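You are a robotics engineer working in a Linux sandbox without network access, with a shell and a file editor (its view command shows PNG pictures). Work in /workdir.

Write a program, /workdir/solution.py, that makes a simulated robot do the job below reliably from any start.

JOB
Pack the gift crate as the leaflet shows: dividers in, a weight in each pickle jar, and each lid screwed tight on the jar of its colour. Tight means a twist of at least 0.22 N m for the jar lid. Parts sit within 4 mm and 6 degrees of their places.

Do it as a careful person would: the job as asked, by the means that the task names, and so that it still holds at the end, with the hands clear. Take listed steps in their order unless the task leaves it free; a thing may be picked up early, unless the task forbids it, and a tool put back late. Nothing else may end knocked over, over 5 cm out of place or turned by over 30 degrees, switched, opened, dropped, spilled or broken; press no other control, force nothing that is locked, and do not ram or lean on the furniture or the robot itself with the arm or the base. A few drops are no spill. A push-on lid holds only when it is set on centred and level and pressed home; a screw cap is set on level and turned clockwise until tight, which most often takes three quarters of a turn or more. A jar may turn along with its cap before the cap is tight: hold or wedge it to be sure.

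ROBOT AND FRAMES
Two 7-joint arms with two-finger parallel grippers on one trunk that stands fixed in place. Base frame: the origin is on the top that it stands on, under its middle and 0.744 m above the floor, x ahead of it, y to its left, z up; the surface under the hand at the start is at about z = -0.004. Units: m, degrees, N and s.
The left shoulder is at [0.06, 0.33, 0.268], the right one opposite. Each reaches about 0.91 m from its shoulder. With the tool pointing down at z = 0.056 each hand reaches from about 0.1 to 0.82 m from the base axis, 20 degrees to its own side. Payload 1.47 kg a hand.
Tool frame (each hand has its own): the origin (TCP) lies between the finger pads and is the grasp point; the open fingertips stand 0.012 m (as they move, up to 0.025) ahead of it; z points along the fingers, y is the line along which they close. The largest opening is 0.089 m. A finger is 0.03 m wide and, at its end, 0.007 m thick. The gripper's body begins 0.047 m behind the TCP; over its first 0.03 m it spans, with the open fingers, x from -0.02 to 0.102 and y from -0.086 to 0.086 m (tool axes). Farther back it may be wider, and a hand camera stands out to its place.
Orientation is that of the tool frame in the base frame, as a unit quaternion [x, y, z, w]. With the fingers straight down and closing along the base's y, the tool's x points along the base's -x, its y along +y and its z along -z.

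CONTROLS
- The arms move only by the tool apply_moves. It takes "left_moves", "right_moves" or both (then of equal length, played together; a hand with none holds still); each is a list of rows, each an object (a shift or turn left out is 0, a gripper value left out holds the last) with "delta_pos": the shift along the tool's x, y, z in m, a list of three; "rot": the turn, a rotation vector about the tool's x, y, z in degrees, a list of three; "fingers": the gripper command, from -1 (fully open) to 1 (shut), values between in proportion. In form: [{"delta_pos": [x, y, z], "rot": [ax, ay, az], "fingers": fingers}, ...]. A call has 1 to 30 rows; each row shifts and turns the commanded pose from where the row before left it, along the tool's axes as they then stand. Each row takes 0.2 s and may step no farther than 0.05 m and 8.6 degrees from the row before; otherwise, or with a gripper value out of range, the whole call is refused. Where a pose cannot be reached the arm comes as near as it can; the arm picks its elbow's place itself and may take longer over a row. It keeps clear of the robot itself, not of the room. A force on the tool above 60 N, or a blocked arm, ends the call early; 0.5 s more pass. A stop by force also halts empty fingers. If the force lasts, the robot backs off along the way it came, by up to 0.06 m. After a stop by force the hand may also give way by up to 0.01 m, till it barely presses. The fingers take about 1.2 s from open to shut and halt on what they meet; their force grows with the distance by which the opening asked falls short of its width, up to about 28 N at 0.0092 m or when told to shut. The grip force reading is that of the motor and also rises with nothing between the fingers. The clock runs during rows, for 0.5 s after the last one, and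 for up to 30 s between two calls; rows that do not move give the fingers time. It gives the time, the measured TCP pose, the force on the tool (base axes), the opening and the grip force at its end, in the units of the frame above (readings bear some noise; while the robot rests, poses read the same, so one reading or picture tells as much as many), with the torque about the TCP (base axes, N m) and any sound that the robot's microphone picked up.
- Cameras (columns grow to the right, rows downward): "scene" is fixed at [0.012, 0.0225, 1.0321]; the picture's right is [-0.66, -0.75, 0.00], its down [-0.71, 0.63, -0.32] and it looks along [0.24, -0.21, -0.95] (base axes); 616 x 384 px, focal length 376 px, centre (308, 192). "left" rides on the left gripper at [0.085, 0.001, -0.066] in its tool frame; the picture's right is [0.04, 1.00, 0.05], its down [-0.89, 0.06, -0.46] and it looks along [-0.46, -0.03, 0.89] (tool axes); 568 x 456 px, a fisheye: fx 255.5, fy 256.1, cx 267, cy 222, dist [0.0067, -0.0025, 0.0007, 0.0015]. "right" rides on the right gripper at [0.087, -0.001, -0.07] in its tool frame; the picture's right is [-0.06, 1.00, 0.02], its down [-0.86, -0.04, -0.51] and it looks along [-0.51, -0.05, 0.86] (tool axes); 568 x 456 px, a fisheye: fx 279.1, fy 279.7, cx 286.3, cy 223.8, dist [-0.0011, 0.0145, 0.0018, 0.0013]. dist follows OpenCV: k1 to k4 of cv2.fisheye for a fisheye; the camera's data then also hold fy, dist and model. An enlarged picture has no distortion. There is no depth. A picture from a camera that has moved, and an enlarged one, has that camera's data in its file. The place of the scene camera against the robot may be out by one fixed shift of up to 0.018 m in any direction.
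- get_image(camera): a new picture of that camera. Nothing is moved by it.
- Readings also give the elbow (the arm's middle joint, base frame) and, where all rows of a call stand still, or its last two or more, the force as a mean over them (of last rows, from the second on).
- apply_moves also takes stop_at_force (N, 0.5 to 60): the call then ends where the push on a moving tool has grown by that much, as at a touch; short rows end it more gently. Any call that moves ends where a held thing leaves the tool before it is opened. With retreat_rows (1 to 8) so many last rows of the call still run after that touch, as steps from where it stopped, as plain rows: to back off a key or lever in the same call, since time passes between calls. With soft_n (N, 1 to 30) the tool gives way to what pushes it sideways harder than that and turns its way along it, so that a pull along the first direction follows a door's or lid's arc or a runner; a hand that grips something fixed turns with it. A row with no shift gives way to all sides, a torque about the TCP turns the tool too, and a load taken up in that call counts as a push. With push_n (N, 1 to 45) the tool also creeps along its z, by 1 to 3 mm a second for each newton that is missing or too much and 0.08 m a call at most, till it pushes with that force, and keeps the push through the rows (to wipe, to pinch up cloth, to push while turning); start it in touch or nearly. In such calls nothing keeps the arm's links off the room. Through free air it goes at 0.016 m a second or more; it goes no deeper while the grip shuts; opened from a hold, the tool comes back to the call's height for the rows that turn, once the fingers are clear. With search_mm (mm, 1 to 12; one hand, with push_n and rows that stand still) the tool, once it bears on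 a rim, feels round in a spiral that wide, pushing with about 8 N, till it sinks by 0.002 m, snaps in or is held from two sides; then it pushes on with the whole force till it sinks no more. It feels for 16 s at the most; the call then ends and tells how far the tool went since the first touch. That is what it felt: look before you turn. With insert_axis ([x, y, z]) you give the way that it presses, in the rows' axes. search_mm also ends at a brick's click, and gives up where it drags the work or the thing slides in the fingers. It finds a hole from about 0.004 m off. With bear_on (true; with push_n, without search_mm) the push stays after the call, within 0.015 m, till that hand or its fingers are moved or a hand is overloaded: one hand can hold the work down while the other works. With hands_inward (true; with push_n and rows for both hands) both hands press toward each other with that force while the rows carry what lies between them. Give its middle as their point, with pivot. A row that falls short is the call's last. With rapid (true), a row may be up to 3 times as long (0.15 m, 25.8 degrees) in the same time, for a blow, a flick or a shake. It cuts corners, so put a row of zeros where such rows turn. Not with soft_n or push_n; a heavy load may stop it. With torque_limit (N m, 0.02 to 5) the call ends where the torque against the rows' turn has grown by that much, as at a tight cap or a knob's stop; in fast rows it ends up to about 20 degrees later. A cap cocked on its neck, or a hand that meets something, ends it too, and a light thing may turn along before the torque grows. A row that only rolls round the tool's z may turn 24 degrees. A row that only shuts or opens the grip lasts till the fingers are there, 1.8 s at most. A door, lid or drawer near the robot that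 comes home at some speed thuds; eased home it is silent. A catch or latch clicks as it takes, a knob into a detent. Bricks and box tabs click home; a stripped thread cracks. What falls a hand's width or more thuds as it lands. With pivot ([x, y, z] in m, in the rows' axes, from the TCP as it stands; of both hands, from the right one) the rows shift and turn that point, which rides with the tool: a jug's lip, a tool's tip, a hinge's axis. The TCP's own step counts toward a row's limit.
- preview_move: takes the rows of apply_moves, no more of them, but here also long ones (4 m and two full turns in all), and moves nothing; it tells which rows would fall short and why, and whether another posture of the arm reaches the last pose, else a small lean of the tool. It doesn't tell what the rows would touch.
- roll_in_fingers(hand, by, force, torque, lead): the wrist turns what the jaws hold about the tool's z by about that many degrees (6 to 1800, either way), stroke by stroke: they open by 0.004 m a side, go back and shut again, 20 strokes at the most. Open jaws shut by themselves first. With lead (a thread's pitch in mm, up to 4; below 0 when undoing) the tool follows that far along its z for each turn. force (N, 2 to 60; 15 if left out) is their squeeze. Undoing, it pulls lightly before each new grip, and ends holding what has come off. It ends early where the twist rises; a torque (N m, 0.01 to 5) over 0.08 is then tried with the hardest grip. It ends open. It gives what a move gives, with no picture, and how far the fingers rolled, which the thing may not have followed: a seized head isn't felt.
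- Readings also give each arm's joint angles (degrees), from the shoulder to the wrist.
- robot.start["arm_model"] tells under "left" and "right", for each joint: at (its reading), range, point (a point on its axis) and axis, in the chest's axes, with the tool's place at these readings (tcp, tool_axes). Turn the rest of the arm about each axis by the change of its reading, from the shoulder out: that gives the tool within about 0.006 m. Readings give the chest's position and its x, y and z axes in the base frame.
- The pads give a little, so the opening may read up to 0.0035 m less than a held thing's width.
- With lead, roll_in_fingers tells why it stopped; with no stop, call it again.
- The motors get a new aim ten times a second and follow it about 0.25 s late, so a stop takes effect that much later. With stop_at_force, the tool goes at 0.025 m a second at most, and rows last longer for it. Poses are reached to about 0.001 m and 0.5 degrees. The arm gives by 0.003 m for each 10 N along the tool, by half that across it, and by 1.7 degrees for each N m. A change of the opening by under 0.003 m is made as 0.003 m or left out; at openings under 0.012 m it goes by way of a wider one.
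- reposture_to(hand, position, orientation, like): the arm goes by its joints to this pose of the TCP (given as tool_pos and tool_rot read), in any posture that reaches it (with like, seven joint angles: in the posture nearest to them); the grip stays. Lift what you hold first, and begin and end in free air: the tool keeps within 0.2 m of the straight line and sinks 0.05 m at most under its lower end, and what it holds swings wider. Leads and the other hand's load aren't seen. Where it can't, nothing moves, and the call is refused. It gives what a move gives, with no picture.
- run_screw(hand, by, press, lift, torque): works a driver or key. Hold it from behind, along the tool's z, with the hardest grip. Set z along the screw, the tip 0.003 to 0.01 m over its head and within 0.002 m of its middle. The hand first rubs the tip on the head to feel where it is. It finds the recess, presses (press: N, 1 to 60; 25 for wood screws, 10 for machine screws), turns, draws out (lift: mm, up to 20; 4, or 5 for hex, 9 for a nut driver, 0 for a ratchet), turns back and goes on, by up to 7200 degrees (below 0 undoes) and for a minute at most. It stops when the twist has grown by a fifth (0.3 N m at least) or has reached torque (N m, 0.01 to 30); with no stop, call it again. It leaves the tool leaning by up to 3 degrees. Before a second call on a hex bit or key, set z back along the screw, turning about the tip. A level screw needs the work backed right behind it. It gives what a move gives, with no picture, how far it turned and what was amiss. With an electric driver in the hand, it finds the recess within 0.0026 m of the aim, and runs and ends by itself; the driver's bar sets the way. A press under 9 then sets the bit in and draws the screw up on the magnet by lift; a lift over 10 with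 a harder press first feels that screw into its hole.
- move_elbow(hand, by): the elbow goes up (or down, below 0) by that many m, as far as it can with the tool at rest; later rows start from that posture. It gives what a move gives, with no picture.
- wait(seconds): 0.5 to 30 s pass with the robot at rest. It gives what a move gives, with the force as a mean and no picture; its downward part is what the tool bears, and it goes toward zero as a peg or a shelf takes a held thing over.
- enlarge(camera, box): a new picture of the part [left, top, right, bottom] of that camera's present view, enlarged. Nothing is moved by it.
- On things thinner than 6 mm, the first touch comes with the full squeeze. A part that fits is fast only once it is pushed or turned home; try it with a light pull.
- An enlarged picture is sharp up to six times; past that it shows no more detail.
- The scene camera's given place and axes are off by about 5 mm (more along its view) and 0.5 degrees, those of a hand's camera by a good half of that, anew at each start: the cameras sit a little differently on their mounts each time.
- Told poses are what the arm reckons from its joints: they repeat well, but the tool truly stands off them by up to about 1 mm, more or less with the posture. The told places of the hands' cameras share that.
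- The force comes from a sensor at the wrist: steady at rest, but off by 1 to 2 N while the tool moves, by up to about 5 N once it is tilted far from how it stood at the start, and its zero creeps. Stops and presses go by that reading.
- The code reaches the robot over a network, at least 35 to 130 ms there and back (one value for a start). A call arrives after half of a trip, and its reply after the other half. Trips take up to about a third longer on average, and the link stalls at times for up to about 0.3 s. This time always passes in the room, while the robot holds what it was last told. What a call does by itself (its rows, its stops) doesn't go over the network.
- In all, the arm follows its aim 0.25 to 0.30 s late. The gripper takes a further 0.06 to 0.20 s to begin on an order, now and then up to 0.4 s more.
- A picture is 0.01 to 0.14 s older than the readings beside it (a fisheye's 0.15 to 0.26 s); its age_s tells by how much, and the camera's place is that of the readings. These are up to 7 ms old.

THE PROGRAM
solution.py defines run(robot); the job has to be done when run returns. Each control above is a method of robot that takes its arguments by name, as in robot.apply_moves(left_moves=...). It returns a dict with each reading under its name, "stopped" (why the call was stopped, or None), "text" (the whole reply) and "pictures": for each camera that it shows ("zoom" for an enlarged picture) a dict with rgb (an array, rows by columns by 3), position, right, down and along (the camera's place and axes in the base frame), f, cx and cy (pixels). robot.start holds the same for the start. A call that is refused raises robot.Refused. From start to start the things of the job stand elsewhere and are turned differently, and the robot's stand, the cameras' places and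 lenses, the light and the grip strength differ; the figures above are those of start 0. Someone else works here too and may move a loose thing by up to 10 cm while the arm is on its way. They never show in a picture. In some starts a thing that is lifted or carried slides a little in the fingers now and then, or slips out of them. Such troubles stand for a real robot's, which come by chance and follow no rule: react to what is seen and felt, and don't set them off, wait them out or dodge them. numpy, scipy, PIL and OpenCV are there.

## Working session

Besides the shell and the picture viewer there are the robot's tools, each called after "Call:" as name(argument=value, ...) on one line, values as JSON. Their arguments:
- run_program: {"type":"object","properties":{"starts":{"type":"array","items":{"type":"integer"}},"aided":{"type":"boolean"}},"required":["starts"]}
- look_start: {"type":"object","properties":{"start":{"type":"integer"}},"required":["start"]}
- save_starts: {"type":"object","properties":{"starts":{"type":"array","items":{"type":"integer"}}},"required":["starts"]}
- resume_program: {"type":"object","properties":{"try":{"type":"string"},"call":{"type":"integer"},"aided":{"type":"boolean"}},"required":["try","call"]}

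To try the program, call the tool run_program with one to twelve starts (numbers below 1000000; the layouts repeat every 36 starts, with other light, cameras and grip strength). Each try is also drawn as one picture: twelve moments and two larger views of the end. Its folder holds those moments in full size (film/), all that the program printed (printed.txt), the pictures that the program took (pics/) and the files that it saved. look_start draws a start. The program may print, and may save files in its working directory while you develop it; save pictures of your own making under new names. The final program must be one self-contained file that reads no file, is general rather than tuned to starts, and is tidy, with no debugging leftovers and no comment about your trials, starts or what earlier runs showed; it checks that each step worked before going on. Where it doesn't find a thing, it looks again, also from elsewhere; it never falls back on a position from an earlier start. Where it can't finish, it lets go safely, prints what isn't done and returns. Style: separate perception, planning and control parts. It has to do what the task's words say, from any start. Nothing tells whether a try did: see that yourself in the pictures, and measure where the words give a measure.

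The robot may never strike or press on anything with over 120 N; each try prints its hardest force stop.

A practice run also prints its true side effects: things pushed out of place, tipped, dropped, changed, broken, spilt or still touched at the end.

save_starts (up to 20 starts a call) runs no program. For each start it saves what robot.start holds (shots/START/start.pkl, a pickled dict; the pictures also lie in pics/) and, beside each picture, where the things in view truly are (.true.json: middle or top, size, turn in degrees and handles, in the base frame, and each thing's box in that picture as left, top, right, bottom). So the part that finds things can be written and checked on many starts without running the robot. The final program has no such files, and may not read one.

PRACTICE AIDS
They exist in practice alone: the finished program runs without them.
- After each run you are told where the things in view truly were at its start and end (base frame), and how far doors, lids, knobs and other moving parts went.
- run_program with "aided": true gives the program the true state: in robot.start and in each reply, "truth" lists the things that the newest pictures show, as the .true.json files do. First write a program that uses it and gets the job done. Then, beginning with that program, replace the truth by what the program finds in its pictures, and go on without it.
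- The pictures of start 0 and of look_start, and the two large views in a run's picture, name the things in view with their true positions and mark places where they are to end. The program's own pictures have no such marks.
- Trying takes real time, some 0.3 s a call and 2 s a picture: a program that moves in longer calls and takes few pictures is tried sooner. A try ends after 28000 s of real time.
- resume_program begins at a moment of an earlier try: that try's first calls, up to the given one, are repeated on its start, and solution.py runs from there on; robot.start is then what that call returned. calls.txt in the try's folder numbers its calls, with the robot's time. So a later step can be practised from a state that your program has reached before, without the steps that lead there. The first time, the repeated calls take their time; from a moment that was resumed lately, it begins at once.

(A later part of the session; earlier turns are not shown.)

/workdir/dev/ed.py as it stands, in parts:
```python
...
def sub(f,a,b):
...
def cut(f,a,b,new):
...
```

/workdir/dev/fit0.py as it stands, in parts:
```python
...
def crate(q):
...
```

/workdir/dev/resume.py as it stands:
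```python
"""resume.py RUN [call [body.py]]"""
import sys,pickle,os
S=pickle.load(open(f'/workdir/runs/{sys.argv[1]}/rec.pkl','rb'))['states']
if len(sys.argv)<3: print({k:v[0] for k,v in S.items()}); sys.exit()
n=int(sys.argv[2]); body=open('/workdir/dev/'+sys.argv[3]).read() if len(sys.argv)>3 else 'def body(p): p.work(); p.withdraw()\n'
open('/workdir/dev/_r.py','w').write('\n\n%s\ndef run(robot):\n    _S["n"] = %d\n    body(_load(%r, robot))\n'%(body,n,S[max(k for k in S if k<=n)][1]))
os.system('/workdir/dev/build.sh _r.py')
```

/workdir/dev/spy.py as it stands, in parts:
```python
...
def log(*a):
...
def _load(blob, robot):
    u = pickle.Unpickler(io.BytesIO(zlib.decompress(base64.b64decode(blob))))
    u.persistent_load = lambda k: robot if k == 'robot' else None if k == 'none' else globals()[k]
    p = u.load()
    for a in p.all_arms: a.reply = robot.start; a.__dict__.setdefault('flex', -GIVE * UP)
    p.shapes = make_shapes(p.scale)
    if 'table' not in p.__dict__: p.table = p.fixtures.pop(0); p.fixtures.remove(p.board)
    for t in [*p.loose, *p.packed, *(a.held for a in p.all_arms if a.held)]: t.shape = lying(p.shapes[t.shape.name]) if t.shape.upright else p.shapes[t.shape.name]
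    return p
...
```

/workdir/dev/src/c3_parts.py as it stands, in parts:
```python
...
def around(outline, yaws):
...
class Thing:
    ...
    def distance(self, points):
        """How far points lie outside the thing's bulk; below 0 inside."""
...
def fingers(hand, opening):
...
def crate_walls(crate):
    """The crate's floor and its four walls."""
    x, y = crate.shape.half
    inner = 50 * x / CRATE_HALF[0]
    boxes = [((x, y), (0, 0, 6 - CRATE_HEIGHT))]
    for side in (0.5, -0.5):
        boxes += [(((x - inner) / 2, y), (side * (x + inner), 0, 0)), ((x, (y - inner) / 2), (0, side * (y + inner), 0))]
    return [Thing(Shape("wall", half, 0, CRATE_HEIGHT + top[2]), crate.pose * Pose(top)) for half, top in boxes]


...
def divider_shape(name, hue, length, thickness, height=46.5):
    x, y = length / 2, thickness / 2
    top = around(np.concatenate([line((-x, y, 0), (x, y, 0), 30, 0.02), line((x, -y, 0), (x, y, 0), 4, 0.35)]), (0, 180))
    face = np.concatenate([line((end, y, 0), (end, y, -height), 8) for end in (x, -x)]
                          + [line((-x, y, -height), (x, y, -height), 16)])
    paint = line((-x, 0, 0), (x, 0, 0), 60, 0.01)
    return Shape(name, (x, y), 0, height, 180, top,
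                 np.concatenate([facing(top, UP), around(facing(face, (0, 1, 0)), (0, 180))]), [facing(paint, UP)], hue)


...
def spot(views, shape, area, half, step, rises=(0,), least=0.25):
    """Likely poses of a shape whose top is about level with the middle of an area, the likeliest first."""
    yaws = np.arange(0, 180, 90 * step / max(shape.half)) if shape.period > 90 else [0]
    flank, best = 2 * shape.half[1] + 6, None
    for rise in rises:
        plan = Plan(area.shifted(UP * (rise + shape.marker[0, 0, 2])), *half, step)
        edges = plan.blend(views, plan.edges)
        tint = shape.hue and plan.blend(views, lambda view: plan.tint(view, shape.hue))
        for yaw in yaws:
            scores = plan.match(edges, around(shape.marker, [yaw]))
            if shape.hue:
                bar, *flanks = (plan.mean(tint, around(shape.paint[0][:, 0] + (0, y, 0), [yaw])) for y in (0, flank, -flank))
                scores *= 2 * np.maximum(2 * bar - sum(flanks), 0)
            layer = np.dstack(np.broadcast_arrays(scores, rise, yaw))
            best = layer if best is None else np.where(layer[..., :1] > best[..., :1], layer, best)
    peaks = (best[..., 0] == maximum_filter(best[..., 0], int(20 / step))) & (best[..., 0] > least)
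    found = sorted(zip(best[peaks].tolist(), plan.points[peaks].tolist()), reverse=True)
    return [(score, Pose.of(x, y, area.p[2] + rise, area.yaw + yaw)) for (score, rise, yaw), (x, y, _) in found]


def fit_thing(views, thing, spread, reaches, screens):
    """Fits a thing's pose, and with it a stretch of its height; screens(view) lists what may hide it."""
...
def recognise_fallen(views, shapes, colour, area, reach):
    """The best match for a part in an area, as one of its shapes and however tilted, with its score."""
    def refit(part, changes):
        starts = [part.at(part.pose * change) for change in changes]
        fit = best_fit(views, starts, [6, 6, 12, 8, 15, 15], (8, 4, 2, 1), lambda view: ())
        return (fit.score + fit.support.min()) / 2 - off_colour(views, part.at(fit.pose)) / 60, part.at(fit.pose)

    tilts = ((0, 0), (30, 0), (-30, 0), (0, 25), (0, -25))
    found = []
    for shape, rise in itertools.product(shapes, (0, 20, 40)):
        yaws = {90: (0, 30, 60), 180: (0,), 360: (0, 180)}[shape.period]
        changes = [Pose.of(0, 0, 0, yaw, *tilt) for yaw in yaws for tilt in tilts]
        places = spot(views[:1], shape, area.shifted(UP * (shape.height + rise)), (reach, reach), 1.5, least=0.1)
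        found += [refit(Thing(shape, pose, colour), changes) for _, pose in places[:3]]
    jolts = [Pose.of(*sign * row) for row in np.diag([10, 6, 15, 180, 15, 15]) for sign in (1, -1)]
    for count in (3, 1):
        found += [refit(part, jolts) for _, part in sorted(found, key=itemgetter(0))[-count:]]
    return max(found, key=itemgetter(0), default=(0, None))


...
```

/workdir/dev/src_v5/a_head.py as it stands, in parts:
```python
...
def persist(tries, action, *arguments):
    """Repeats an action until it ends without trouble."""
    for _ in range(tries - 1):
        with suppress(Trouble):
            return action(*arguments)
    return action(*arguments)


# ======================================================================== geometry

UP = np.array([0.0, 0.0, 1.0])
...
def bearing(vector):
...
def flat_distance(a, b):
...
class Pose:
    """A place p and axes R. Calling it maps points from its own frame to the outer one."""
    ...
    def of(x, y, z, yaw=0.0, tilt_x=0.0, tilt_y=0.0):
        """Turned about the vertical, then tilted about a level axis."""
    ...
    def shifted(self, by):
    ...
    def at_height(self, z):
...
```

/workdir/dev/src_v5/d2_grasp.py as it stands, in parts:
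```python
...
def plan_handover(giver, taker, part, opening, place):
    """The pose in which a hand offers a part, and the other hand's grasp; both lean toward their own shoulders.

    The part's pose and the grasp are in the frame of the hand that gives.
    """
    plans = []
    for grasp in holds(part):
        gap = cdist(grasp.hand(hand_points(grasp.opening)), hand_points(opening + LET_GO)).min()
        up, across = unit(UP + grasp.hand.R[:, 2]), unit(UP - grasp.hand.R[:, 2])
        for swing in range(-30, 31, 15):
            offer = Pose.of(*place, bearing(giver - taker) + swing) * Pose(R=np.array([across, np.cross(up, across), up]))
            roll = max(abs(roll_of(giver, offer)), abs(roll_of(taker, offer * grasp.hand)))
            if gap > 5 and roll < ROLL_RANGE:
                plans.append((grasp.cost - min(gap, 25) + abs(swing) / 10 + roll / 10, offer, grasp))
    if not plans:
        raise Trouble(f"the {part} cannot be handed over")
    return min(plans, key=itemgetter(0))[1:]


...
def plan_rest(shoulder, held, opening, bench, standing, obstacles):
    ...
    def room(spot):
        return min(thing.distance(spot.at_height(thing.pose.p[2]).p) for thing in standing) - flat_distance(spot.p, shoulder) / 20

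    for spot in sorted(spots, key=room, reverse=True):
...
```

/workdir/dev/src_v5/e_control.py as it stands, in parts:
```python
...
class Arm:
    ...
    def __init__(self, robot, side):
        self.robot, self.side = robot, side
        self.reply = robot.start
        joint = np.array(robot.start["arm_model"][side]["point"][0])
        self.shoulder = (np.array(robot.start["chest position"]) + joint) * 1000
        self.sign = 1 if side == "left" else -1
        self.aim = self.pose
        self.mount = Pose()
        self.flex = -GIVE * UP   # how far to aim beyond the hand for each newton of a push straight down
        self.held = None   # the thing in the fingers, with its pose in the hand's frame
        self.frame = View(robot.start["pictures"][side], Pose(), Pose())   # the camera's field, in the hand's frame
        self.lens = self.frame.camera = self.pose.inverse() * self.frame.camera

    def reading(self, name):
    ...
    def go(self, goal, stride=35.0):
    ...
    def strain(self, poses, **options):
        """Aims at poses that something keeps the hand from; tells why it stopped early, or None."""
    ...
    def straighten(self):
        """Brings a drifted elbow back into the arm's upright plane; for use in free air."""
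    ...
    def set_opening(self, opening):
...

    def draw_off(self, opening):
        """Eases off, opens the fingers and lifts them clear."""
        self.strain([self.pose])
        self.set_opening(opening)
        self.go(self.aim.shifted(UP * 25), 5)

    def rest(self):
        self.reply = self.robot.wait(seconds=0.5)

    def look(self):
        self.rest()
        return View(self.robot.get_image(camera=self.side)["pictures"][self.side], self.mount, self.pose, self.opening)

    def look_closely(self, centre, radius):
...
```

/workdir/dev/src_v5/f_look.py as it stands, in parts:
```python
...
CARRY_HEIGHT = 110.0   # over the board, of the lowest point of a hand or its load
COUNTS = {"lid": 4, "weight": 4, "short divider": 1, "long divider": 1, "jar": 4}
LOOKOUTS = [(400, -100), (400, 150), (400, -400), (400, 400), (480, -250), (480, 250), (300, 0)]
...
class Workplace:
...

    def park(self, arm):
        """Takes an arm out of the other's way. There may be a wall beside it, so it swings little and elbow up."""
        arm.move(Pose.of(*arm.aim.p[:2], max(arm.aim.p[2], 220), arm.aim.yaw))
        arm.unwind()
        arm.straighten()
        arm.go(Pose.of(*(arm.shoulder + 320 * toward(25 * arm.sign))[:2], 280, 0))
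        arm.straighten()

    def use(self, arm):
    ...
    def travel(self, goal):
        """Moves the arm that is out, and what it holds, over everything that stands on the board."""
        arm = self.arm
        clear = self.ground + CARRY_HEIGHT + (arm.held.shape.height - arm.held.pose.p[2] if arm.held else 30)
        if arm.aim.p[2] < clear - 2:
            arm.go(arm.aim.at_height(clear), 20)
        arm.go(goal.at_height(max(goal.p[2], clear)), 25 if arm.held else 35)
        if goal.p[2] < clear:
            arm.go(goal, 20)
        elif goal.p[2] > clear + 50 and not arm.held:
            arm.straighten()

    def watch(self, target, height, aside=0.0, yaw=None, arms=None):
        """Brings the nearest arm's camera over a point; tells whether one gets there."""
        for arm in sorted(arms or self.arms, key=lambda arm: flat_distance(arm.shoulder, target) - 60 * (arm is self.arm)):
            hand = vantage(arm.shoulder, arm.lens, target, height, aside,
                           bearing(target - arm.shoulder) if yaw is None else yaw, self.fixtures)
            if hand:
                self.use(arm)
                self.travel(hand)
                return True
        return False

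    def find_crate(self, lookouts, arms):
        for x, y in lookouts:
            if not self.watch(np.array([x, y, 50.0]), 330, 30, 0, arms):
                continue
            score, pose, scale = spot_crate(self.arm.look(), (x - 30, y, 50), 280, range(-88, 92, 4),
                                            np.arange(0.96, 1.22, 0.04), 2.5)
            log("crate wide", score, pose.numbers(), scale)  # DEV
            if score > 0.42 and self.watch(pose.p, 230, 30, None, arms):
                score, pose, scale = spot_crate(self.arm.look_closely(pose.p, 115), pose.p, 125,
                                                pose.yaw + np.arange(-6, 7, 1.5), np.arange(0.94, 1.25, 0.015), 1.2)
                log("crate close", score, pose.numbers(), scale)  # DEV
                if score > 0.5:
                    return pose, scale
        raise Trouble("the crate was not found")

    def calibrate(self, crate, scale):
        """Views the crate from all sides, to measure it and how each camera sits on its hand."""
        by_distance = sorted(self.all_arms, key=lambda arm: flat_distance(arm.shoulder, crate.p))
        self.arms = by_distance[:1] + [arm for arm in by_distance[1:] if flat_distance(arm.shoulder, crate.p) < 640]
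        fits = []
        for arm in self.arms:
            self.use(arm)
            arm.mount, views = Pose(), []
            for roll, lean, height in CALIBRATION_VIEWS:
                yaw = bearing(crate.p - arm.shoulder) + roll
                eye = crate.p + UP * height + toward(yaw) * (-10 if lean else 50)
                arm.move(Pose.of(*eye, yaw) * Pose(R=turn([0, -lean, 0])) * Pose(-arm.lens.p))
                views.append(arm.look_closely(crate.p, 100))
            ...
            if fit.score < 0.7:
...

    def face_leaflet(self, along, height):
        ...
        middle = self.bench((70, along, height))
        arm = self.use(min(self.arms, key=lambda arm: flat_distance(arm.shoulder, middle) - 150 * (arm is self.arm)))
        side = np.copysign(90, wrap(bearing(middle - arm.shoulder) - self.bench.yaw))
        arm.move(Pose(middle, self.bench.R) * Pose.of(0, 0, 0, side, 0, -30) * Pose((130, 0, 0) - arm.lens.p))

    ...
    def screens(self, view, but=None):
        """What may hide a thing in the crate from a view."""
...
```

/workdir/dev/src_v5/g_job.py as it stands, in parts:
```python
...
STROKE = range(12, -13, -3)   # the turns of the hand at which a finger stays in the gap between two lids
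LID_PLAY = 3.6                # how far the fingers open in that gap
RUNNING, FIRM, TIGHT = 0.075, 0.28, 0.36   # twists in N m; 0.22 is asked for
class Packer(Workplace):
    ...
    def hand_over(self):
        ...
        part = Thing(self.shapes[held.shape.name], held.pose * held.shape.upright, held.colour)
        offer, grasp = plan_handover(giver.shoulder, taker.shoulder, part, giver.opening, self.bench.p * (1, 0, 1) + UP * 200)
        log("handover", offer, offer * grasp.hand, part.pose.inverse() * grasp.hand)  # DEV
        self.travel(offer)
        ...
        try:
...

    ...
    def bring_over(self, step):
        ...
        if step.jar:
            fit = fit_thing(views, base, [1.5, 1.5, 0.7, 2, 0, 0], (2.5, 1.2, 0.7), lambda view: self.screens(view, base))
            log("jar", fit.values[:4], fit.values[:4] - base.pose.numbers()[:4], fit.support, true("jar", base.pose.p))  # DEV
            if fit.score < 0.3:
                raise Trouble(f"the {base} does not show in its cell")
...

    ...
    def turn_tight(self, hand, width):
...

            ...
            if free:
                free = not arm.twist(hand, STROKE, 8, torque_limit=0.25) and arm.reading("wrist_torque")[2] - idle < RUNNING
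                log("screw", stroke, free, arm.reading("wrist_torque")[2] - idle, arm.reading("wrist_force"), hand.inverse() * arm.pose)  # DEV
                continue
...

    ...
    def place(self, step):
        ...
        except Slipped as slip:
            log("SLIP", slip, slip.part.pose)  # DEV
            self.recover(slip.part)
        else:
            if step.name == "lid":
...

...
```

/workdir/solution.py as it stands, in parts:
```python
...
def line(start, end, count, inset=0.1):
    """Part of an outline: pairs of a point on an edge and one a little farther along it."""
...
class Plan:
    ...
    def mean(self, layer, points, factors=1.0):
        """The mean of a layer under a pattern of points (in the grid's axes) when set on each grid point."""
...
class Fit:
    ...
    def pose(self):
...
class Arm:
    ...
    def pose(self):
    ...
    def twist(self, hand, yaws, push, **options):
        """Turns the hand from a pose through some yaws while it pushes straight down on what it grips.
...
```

View /tmp/o.png

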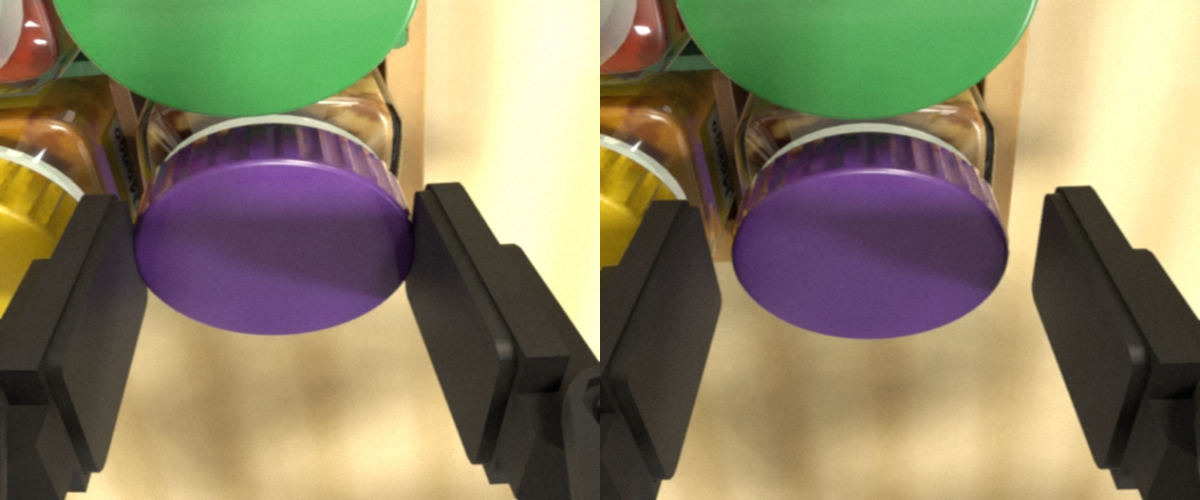

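```bash
cd /workdir/dev && python3 - <<'E'
from ed import *
cut('e_control.py','    def draw_off(self','    def rest(self','''    def draw_off(self, opening):
        """Eases off, opens the fingers and lifts them clear. Where a weight still hangs on them, they open wider."""
        low = self.pose
        for wider in (0, 6, 9, 12):
            self.strain([low])
            self.set_opening(opening + wider)
            self.strain([low.shifted(UP * rise) for rise in (2, 4, 4)])
            if self.reading("wrist_force")[2] > self.tare - 1.4:
                break
            log("CLINGS", self.reading("wrist_force")[2], self.tare)  # DEV
        self.go(low.shifted(UP * 25), 5)

''')
sub('e_control.py','''        self.held = None   # the thing''','''        self.tare = 0.0    # the upward force that the empty hand reads in free air
        self.held = None   # the thing''')
sub('f_look.py','''        elif goal.p[2] > clear + 50 and not arm.held:
            arm.straighten()
''','''        elif goal.p[2] > clear + 50 and not arm.held:
            arm.straighten()
        if not arm.held:
            arm.tare = arm.reading("wrist_force")[2]
''')
sub('f_look.py','''max(arm.aim.p[2], 220), arm.aim.yaw))''','''np.clip(arm.aim.p[2], 220, HEADROOM), arm.aim.yaw))''')
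sub('f_look.py','''[:2], 280, 0))''','''[:2], HEADROOM, 0))''')
sub('f_look.py','''COUNTS = {''','''HEADROOM = 265.0       # the height of an upright hand at which its wrist passes well under a wall shelf
COUNTS = {''')
sub('f_look.py','''np.array([x, y, 50.0]), 330, 30, 0, arms)''','''np.array([x, y, 50.0]), 295, 30, 0, arms)''')
E
sed -i "s/a.__dict__.setdefault('flex', -GIVE \* UP)/a.__dict__.setdefault('flex', -GIVE * UP); a.__dict__.setdefault('tare', 0)/" spy.py
cat > b_cling.py <<'E'
def body(p):
    arm = p.all_arms[0]; arm.aim = arm.pose; arm.tare = -0.3
    arm.draw_off(48.7 + LID_PLAY)
E
python3 resume.py 029_start180 1000 b_cling.py
```

```text
1881 ../solution.py
```

Call:
resume_program(try="029_start180", call=1000)

```text
start 180: the program ran to its end; ended at 1725 s after 7 calls; force stops 0; side effects: none; picture: runs/033_start180/film.png
truly, at the start (base frame, m): long divider middle [0.494, -0.155, 0.029], turned 84.0 degrees; short divider middle [0.451, -0.151, 0.029], turned 84.0 degrees; mango pickle jar middle [0.41, 0.003, 0.047], turned 15.0 degrees; pickle weight middle [0.268, 0.096, 0.016], turned 97.0 degrees; lime pickle jar middle [0.274, 0.002, 0.047], turned 99.0 degrees; pickle weight middle [0.263, -0.3, 0.016], turned 93.0 degrees; garlic pickle jar middle [0.347, -0.31, 0.047], turned -118.0 degrees; pickle weight middle [0.371, 0.151, 0.016], turned 99.0 degrees; chilli pickle jar middle [0.195, -0.318, 0.047], turned 178.0 degrees; pickle weight middle [0.22, -0.455, 0.016], turned -29.0 degrees; jar lid middle [0.275, -0.482, 0.014], turned 68.0 degrees; jar lid middle [0.438, -0.455, 0.014], turned -105.0 degrees; jar lid middle [0.455, 0.21, 0.014], turned 66.0 degrees; jar lid middle [0.358, 0.236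, 0.014], turned 155.0 degrees; gift crate middle [0.337, -0.139, 0.029], turned -96.0 degrees; pickle crate board middle [0.347, -0.14, 0.008], turned -96.0 degrees
truly, at the end (base frame, m): long divider middle [0.34, -0.14, 0.035], turned 82.0 degrees; short divider middle [0.339, -0.141, 0.035], turned -8.0 degrees; mango pickle jar middle [0.373, -0.116, 0.053], turned -8.0 degrees; pickle weight middle [0.306, -0.165, 0.081], turned 43.0 degrees; lime pickle jar middle [0.306, -0.165, 0.053], turned 81.0 degrees; pickle weight middle [0.374, -0.117, 0.081], turned 66.0 degrees; garlic pickle jar middle [0.315, -0.106, 0.053], turned -98.0 degrees; pickle weight middle [0.315, -0.106, 0.081], turned 37.0 degrees; chilli pickle jar middle [0.365, -0.172, 0.053], turned 172.0 degrees; pickle weight middle [0.364, -0.172, 0.081], turned 48.0 degrees; jar lid middle [0.373, -0.116, 0.089], turned 169.0 degrees; jar lid middle [0.306, -0.165, 0.089], turned -23.0 degrees; jar lid middle [0.315, -0.106, 0.089], turned -31.0 degrees; jar lid middle [0.358, 0.236, 0.014], turned 155.0 degrees; gift crate middle [0.339, -0.14, 0.028], turned -98.0 degrees; pickle crate board middle [0.347, -0.14, 0.008], turned -96.0 degrees
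```

```bash
cd /workdir/runs/033_start180 && cut -c1-130 log.txt
```

```text
1001 t1717 p0   > l apply 1  [314.4 -107.8 113.1] F [0.00 -0.10 0.70] M [0.01 0.04 0.14] w 48.70 E [134, 228, 538]  
1002 t1718 p0   > l apply 3  [314.3 -107.7 112.4] F [0.10 -0.80 -2.40] M [0.00 -0.06 0.21] w 52.10 E [134, 227, 538]  
1003 t1720 p0   > l apply 3  [314.3 -107.3 114.9] F [0.70 -0.10 -4.30] M [-0.02 -0.04 0.15] w 51.70 E [133, 228, 538]  
1003 t1720 p0 CLINGS -4.30 -0.30
1004 t1720 p0   > l apply 1  [314.3 -107.4 112.2] F [-0.10 0.60 -1.40] M [0.05 -0.05 0.04] w 52.10 E [134, 227, 538]  
1005 t1722 p0   > l apply 3  [314.5 -107.5 112.7] F [0.20 0.00 -2.00] M [0.01 -0.14 0.08] w 57.50 E [133, 228, 538]  
1006 t1723 p0   > l apply 3  [314.1 -107.5 116.9] F [0.10 -0.20 -0.10] M [0.03 -0.01 0.00] w 58.40 E [132, 229, 539]  
1007 t1725 p0   > l apply 7  [314.2 -108.0 138.5] F [-0.20 -0.10 -0.50] M [0.01 -0.05 -0.01] w 58.40 E [127, 236, 543]  
1007 t1725 p0 END real 18.64 cpu 1.37
```

```bash
cd /workdir/dev; cat src/c2_crate.py src/c4_leaflet.py; grep -n '.\{121,\}' src/*.py | grep -v '# DEV' | cut -d: -f1,2 | tr '\n' ' '
```

```text
# ======================================================================== perception: the crate

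# The parts come in one family of sizes. These are their measures where the crate is 100 mm wide
# inside; the true inner width is measured and scales them all.
CRATE_HALF = np.array([57.9, 65.8])      # outside, across and along the long divider
SLOT_END = np.array([54.2, 59.7])
SLOT_HALF = 2.3


def crate_outline():
    """The edges of the crate's rim at unit scale; y runs along the long divider."""
    parts = [rectangle(*CRATE_HALF, count=20)]
    for axis, side, flank in itertools.product((0, 1), (1, -1), (1, -1)):
        order = [0, 1, 2] if axis == 0 else [1, 0, 2]
        mouth = (50 * side, SLOT_HALF * flank, 0)
        parts.append(line(mouth, (50 * side, 50 * flank, 0), 12)[..., order])
        parts.append(line(mouth, (SLOT_END[axis] * side, SLOT_HALF * flank, 0), 3, 0.25)[..., order])
    return np.concatenate(parts)


CRATE_OUTLINE = crate_outline()


def spot_crate(view, middle, half, yaws, scales, step):
    """Searches a square about a point of the rim's height; gives the score, the pose and the scale."""
    plan = Plan(Pose(middle), half, half, step)
    edges = plan.edges(view)
    options = []
    for yaw, scale in itertools.product(yaws, scales):
        score, place = plan.best(plan.match(edges, Pose.of(0, 0, 0, yaw)(CRATE_OUTLINE * scale)))
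        options.append((score, Pose.of(*place, yaw), scale))
    return max(options, key=lambda option: option[0])


def fit_crate_and_mount(views, crate, scale):
    """Finds the crate's pose and scale along with the camera's true seat on the hand."""
    def outline_of(values, view):
        mount = Pose(values[7:10], turn(values[10:13]))
        as_told = view.camera * mount.inverse() * view.camera.inverse()
        return (as_told * Pose.of(*values[:6]))(CRATE_OUTLINE * values[6])

    def alone(view):
        _, pose, size = spot_crate(view, crate.p, 125, crate.yaw + np.arange(-4, 5, 2),
                                   scale * np.arange(0.92, 1.09, 0.02), 1.2)
        return fit_outline([view], outline_of, np.r_[pose.numbers(), size, np.zeros(6)],
                           [5, 5, 10, 3, 1, 1] + [0] * 7, (3, 1.5))

    singles = [(view, fit) for view in views for fit in [alone(view)] if fit.support[0] > 0.45]
    if len(singles) < len(views) - 2:
        raise Trouble("the crate does not show where it was expected")
    guess = np.r_[crate.numbers(), scale, np.zeros(6)]
    spread = np.array([20, 20, 20, 5, 0.2, 0.2, 0.1, 3, 3, 5, 0.5, 0.5, 0.5])

    def misfit(values):
        gaps = [view.project(outline_of(values, view)[::20, 0]) - view.project(outline_of(fit.values, view)[::20, 0])
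                for view, fit in singles]
        return np.r_[np.ravel(gaps), (values - guess) / spread]

    rough = least_squares(misfit, guess, x_scale=spread, loss="soft_l1").x
    fit = fit_outline([view for view, _ in singles], outline_of, rough, spread, (2, 1, 0.8))
    return fit, Pose(fit.values[7:10], turn(fit.values[10:13]))


# ======================================================================== perception: leaflet and board

CELLS = [(1, 1), (1, -1), (-1, 1), (-1, -1)]   # signs along the crate's x (away from the robot) and y (left)
PLAN_PITCH = 30.5                              # between the discs of the plan "from above"
BADGES = [(82, 212), (-247, 118), (-140, 119), (-32, 119)]   # of steps 4 to 7: right of and above the plan


def leaflet_plane(crate):
    """The slope on which the leaflet leans behind the crate; x runs to the reader's right, y up."""
    return crate * Pose.of(290, 40, 80, 0, 0, -52) * Pose.of(0, 0, 0, -90)


def read_plan(view, plane):
    """Finds the plan's four discs. Gives how clear they are, the plan's pose and each colour's cell."""
    sheet = Plan(plane, 330, 220, 1.5)
    disc = np.concatenate([circle(radius, count=4 * radius)[:, 0] for radius in (3, 6, 9)])
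    covers = {}
    for name, hue in HUES.items():
        tint = sheet.tint(view, hue)
        for far, left in CELLS:
            covers[name, (far, left)] = sheet.mean(tint, disc + np.array([-left, far, 0]) * PLAN_PITCH / 2)
    readings = []
    for names in itertools.permutations(HUES):
        shares = np.array([covers[pair] for pair in zip(names, CELLS)])
        score, place = sheet.best(np.maximum(shares, 0).prod(0) ** 0.25)
        readings.append((score, Pose(place, plane.R), dict(zip(names, CELLS))))
    return max(readings, key=lambda reading: reading[0])


def read_order(views, badges):
    """Reads a view of each jar step's badge. Gives how clear the faintest is and their colours in order."""
    dot = np.concatenate([circle(radius, count=8)[:, 0] for radius in (1.5, 3)])
    windows = [Plan(badge, 25, 16, 0.7) for badge in badges]
    shares = np.array([[window.mean(window.tint(view, hue), dot).max() for hue in HUES.values()]
                       for view, window in zip(views, windows)])
    steps, colours = linear_sum_assignment(shares, maximize=True)
    return shares[steps, colours].min(), [list(HUES)[colour] for colour in colours]


def find_board(views, bench):
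    """The wooden board, given a pose on its top that is square with it."""
    plan = Plan(bench, 300, 520, 2.0)
    wood = plan.blend(views, lambda view: plan.tint(view, 42))
    rows, columns = np.array(wood.shape) // 2
    ends = []
    for profile, middle in ((np.median(wood[rows - 110:rows + 110], 0), columns),
                            (np.median(wood[:, columns - 55:columns + 55], 1), rows)):
        bare = np.r_[True, profile[1:-1] < 0.3 * np.median(profile[middle - 55:middle + 55]), True]
        ends.append((-np.argmax(bare[middle::-1]) * plan.step, np.argmax(bare[middle:]) * plan.step))
    return Thing(Shape("board", np.ptp(ends, 1) / 2, 0, 12), plan.frame * Pose((*np.mean(ends, 1), 0)))


src/c3_parts.py:90 src/c3_parts.py:129 src/c3_parts.py:183 src/d2_grasp.py:122 src/d2_grasp.py:147 src/f_look.py:61 src/g_job.py:78 src/g_job.py:130 src/g_job.py:258 
```

```bash
cd /workdir/dev && python3 - <<'E'
from ed import *
sub('c3_parts.py','''        boxes += [(((x - inner) / 2, y), (side * (x + inner), 0, 0)), ((x, (y - inner) / 2), (0, side * (y + inner), 0))]
''','''        boxes.append((((x - inner) / 2, y), (side * (x + inner), 0, 0)))
        boxes.append(((x, (y - inner) / 2), (0, side * (y + inner), 0)))
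''')
sub('c3_parts.py','''    top = around(np.concatenate([line((-x, y, 0), (x, y, 0), 30, 0.02), line((x, -y, 0), (x, y, 0), 4, 0.35)]), (0, 180))
''','''    half_top = np.concatenate([line((-x, y, 0), (x, y, 0), 30, 0.02), line((x, -y, 0), (x, y, 0), 4, 0.35)])
    top = around(half_top, (0, 180))
''')
sub('c3_parts.py','''                bar, *flanks = (plan.mean(tint, around(shape.paint[0][:, 0] + (0, y, 0), [yaw])) for y in (0, flank, -flank))
''','''                bar, *flanks = (plan.mean(tint, around(shape.paint[0][:, 0] + (0, y, 0), [yaw]))
                                for y in (0, flank, -flank))
''')
sub('d2_grasp.py','''        for swing in range(-30, 31, 15):
            offer = Pose.of(*place, bearing(giver - taker) + swing) * Pose(R=np.array([across, np.cross(up, across), up]))
''','''        lean = Pose(R=np.array([across, np.cross(up, across), up]))
        for swing in range(-30, 31, 15):
            offer = Pose.of(*place, bearing(giver - taker) + swing) * lean
''')
sub('d2_grasp.py','''        return min(thing.distance(spot.at_height(thing.pose.p[2]).p) for thing in standing) - flat_distance(spot.p, shoulder) / 20
''','''        gap = min(thing.distance(spot.at_height(thing.pose.p[2]).p) for thing in standing)
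        return gap - flat_distance(spot.p, shoulder) / 20
''')
sub('f_look.py','''        for arm in sorted(arms or self.arms, key=lambda arm: flat_distance(arm.shoulder, target) - 60 * (arm is self.arm)):
''','''        for arm in self.by_distance(arms or self.arms, target, 60):
''')
sub('f_look.py','''        arm = self.use(min(self.arms, key=lambda arm: flat_distance(arm.shoulder, middle) - 150 * (arm is self.arm)))
''','''        arm = self.use(self.by_distance(self.arms, middle, 150)[0])
''')
sub('f_look.py','''        by_distance = sorted(self.all_arms, key=lambda arm: flat_distance(arm.shoulder, crate.p))
        self.arms = by_distance[:1] + [arm for arm in by_distance[1:] if flat_distance(arm.shoulder, crate.p) < 640]
''','''        near, far = self.by_distance(self.all_arms, crate.p)
        self.arms = [near, far] if flat_distance(far.shoulder, crate.p) < 640 else [near]
''')
sub('f_look.py','''    def park(self, arm):''','''    def by_distance(self, arms, point, lead=0):
        """Arms by their distance from a point; the one that is out is given a lead."""
        return sorted(arms, key=lambda arm: flat_distance(arm.shoulder, point) - lead * (arm is self.arm))

    def park(self, arm):''')
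sub('g_job.py','''        offer, grasp = plan_handover(giver.shoulder, taker.shoulder, part, giver.opening, self.bench.p * (1, 0, 1) + UP * 200)
''','''        place = (self.bench.p[0], 0, self.ground + 200)
        offer, grasp = plan_handover(giver.shoulder, taker.shoulder, part, giver.opening, place)
''')
sub('g_job.py','''            fit = fit_thing(views, base, [1.5, 1.5, 0.7, 2, 0, 0], (2.5, 1.2, 0.7), lambda view: self.screens(view, base))
''','''            fit = fit_thing(views, base, [1.5, 1.5, 0.7, 2, 0, 0], (2.5, 1.2, 0.7),
                            lambda view: self.screens(view, base))
''')
sub('g_job.py','''                free = not arm.twist(hand, STROKE, 8, torque_limit=0.25) and arm.reading("wrist_torque")[2] - idle < RUNNING
''','''                stopped = arm.twist(hand, STROKE, 8, torque_limit=0.25)
                free = not stopped and arm.reading("wrist_torque")[2] - idle < RUNNING
''')
sub('c2_crate.py','key=lambda option: option[0]','key=itemgetter(0)')
sub('c4_leaflet.py','key=lambda reading: reading[0]','key=itemgetter(0)')
sub('a_head.py','''        with suppress(Trouble):
            return action(*arguments)
    return''','''        try:
            return action(*arguments)
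        except Trouble as trouble:
            print(f"Trying again: {trouble}.")
    return''')
sub('g_job.py','''            log("SLIP", slip, slip.part.pose)  # DEV
''','''            log("SLIP", slip, slip.part.pose)  # DEV
            print(f"Looking for the {slip.part}, which slipped out of the fingers.")
''')
E
./build.sh final; grep -c '.\{121,\}' ../solution.py; python3 -m pyflakes ../solution.py 2>&1 | head; ./build.sh; cp -r src src_v6
```

```text
1778 ../solution.py
0
python3.13: No module named pyflakes
1887 ../solution.py
```

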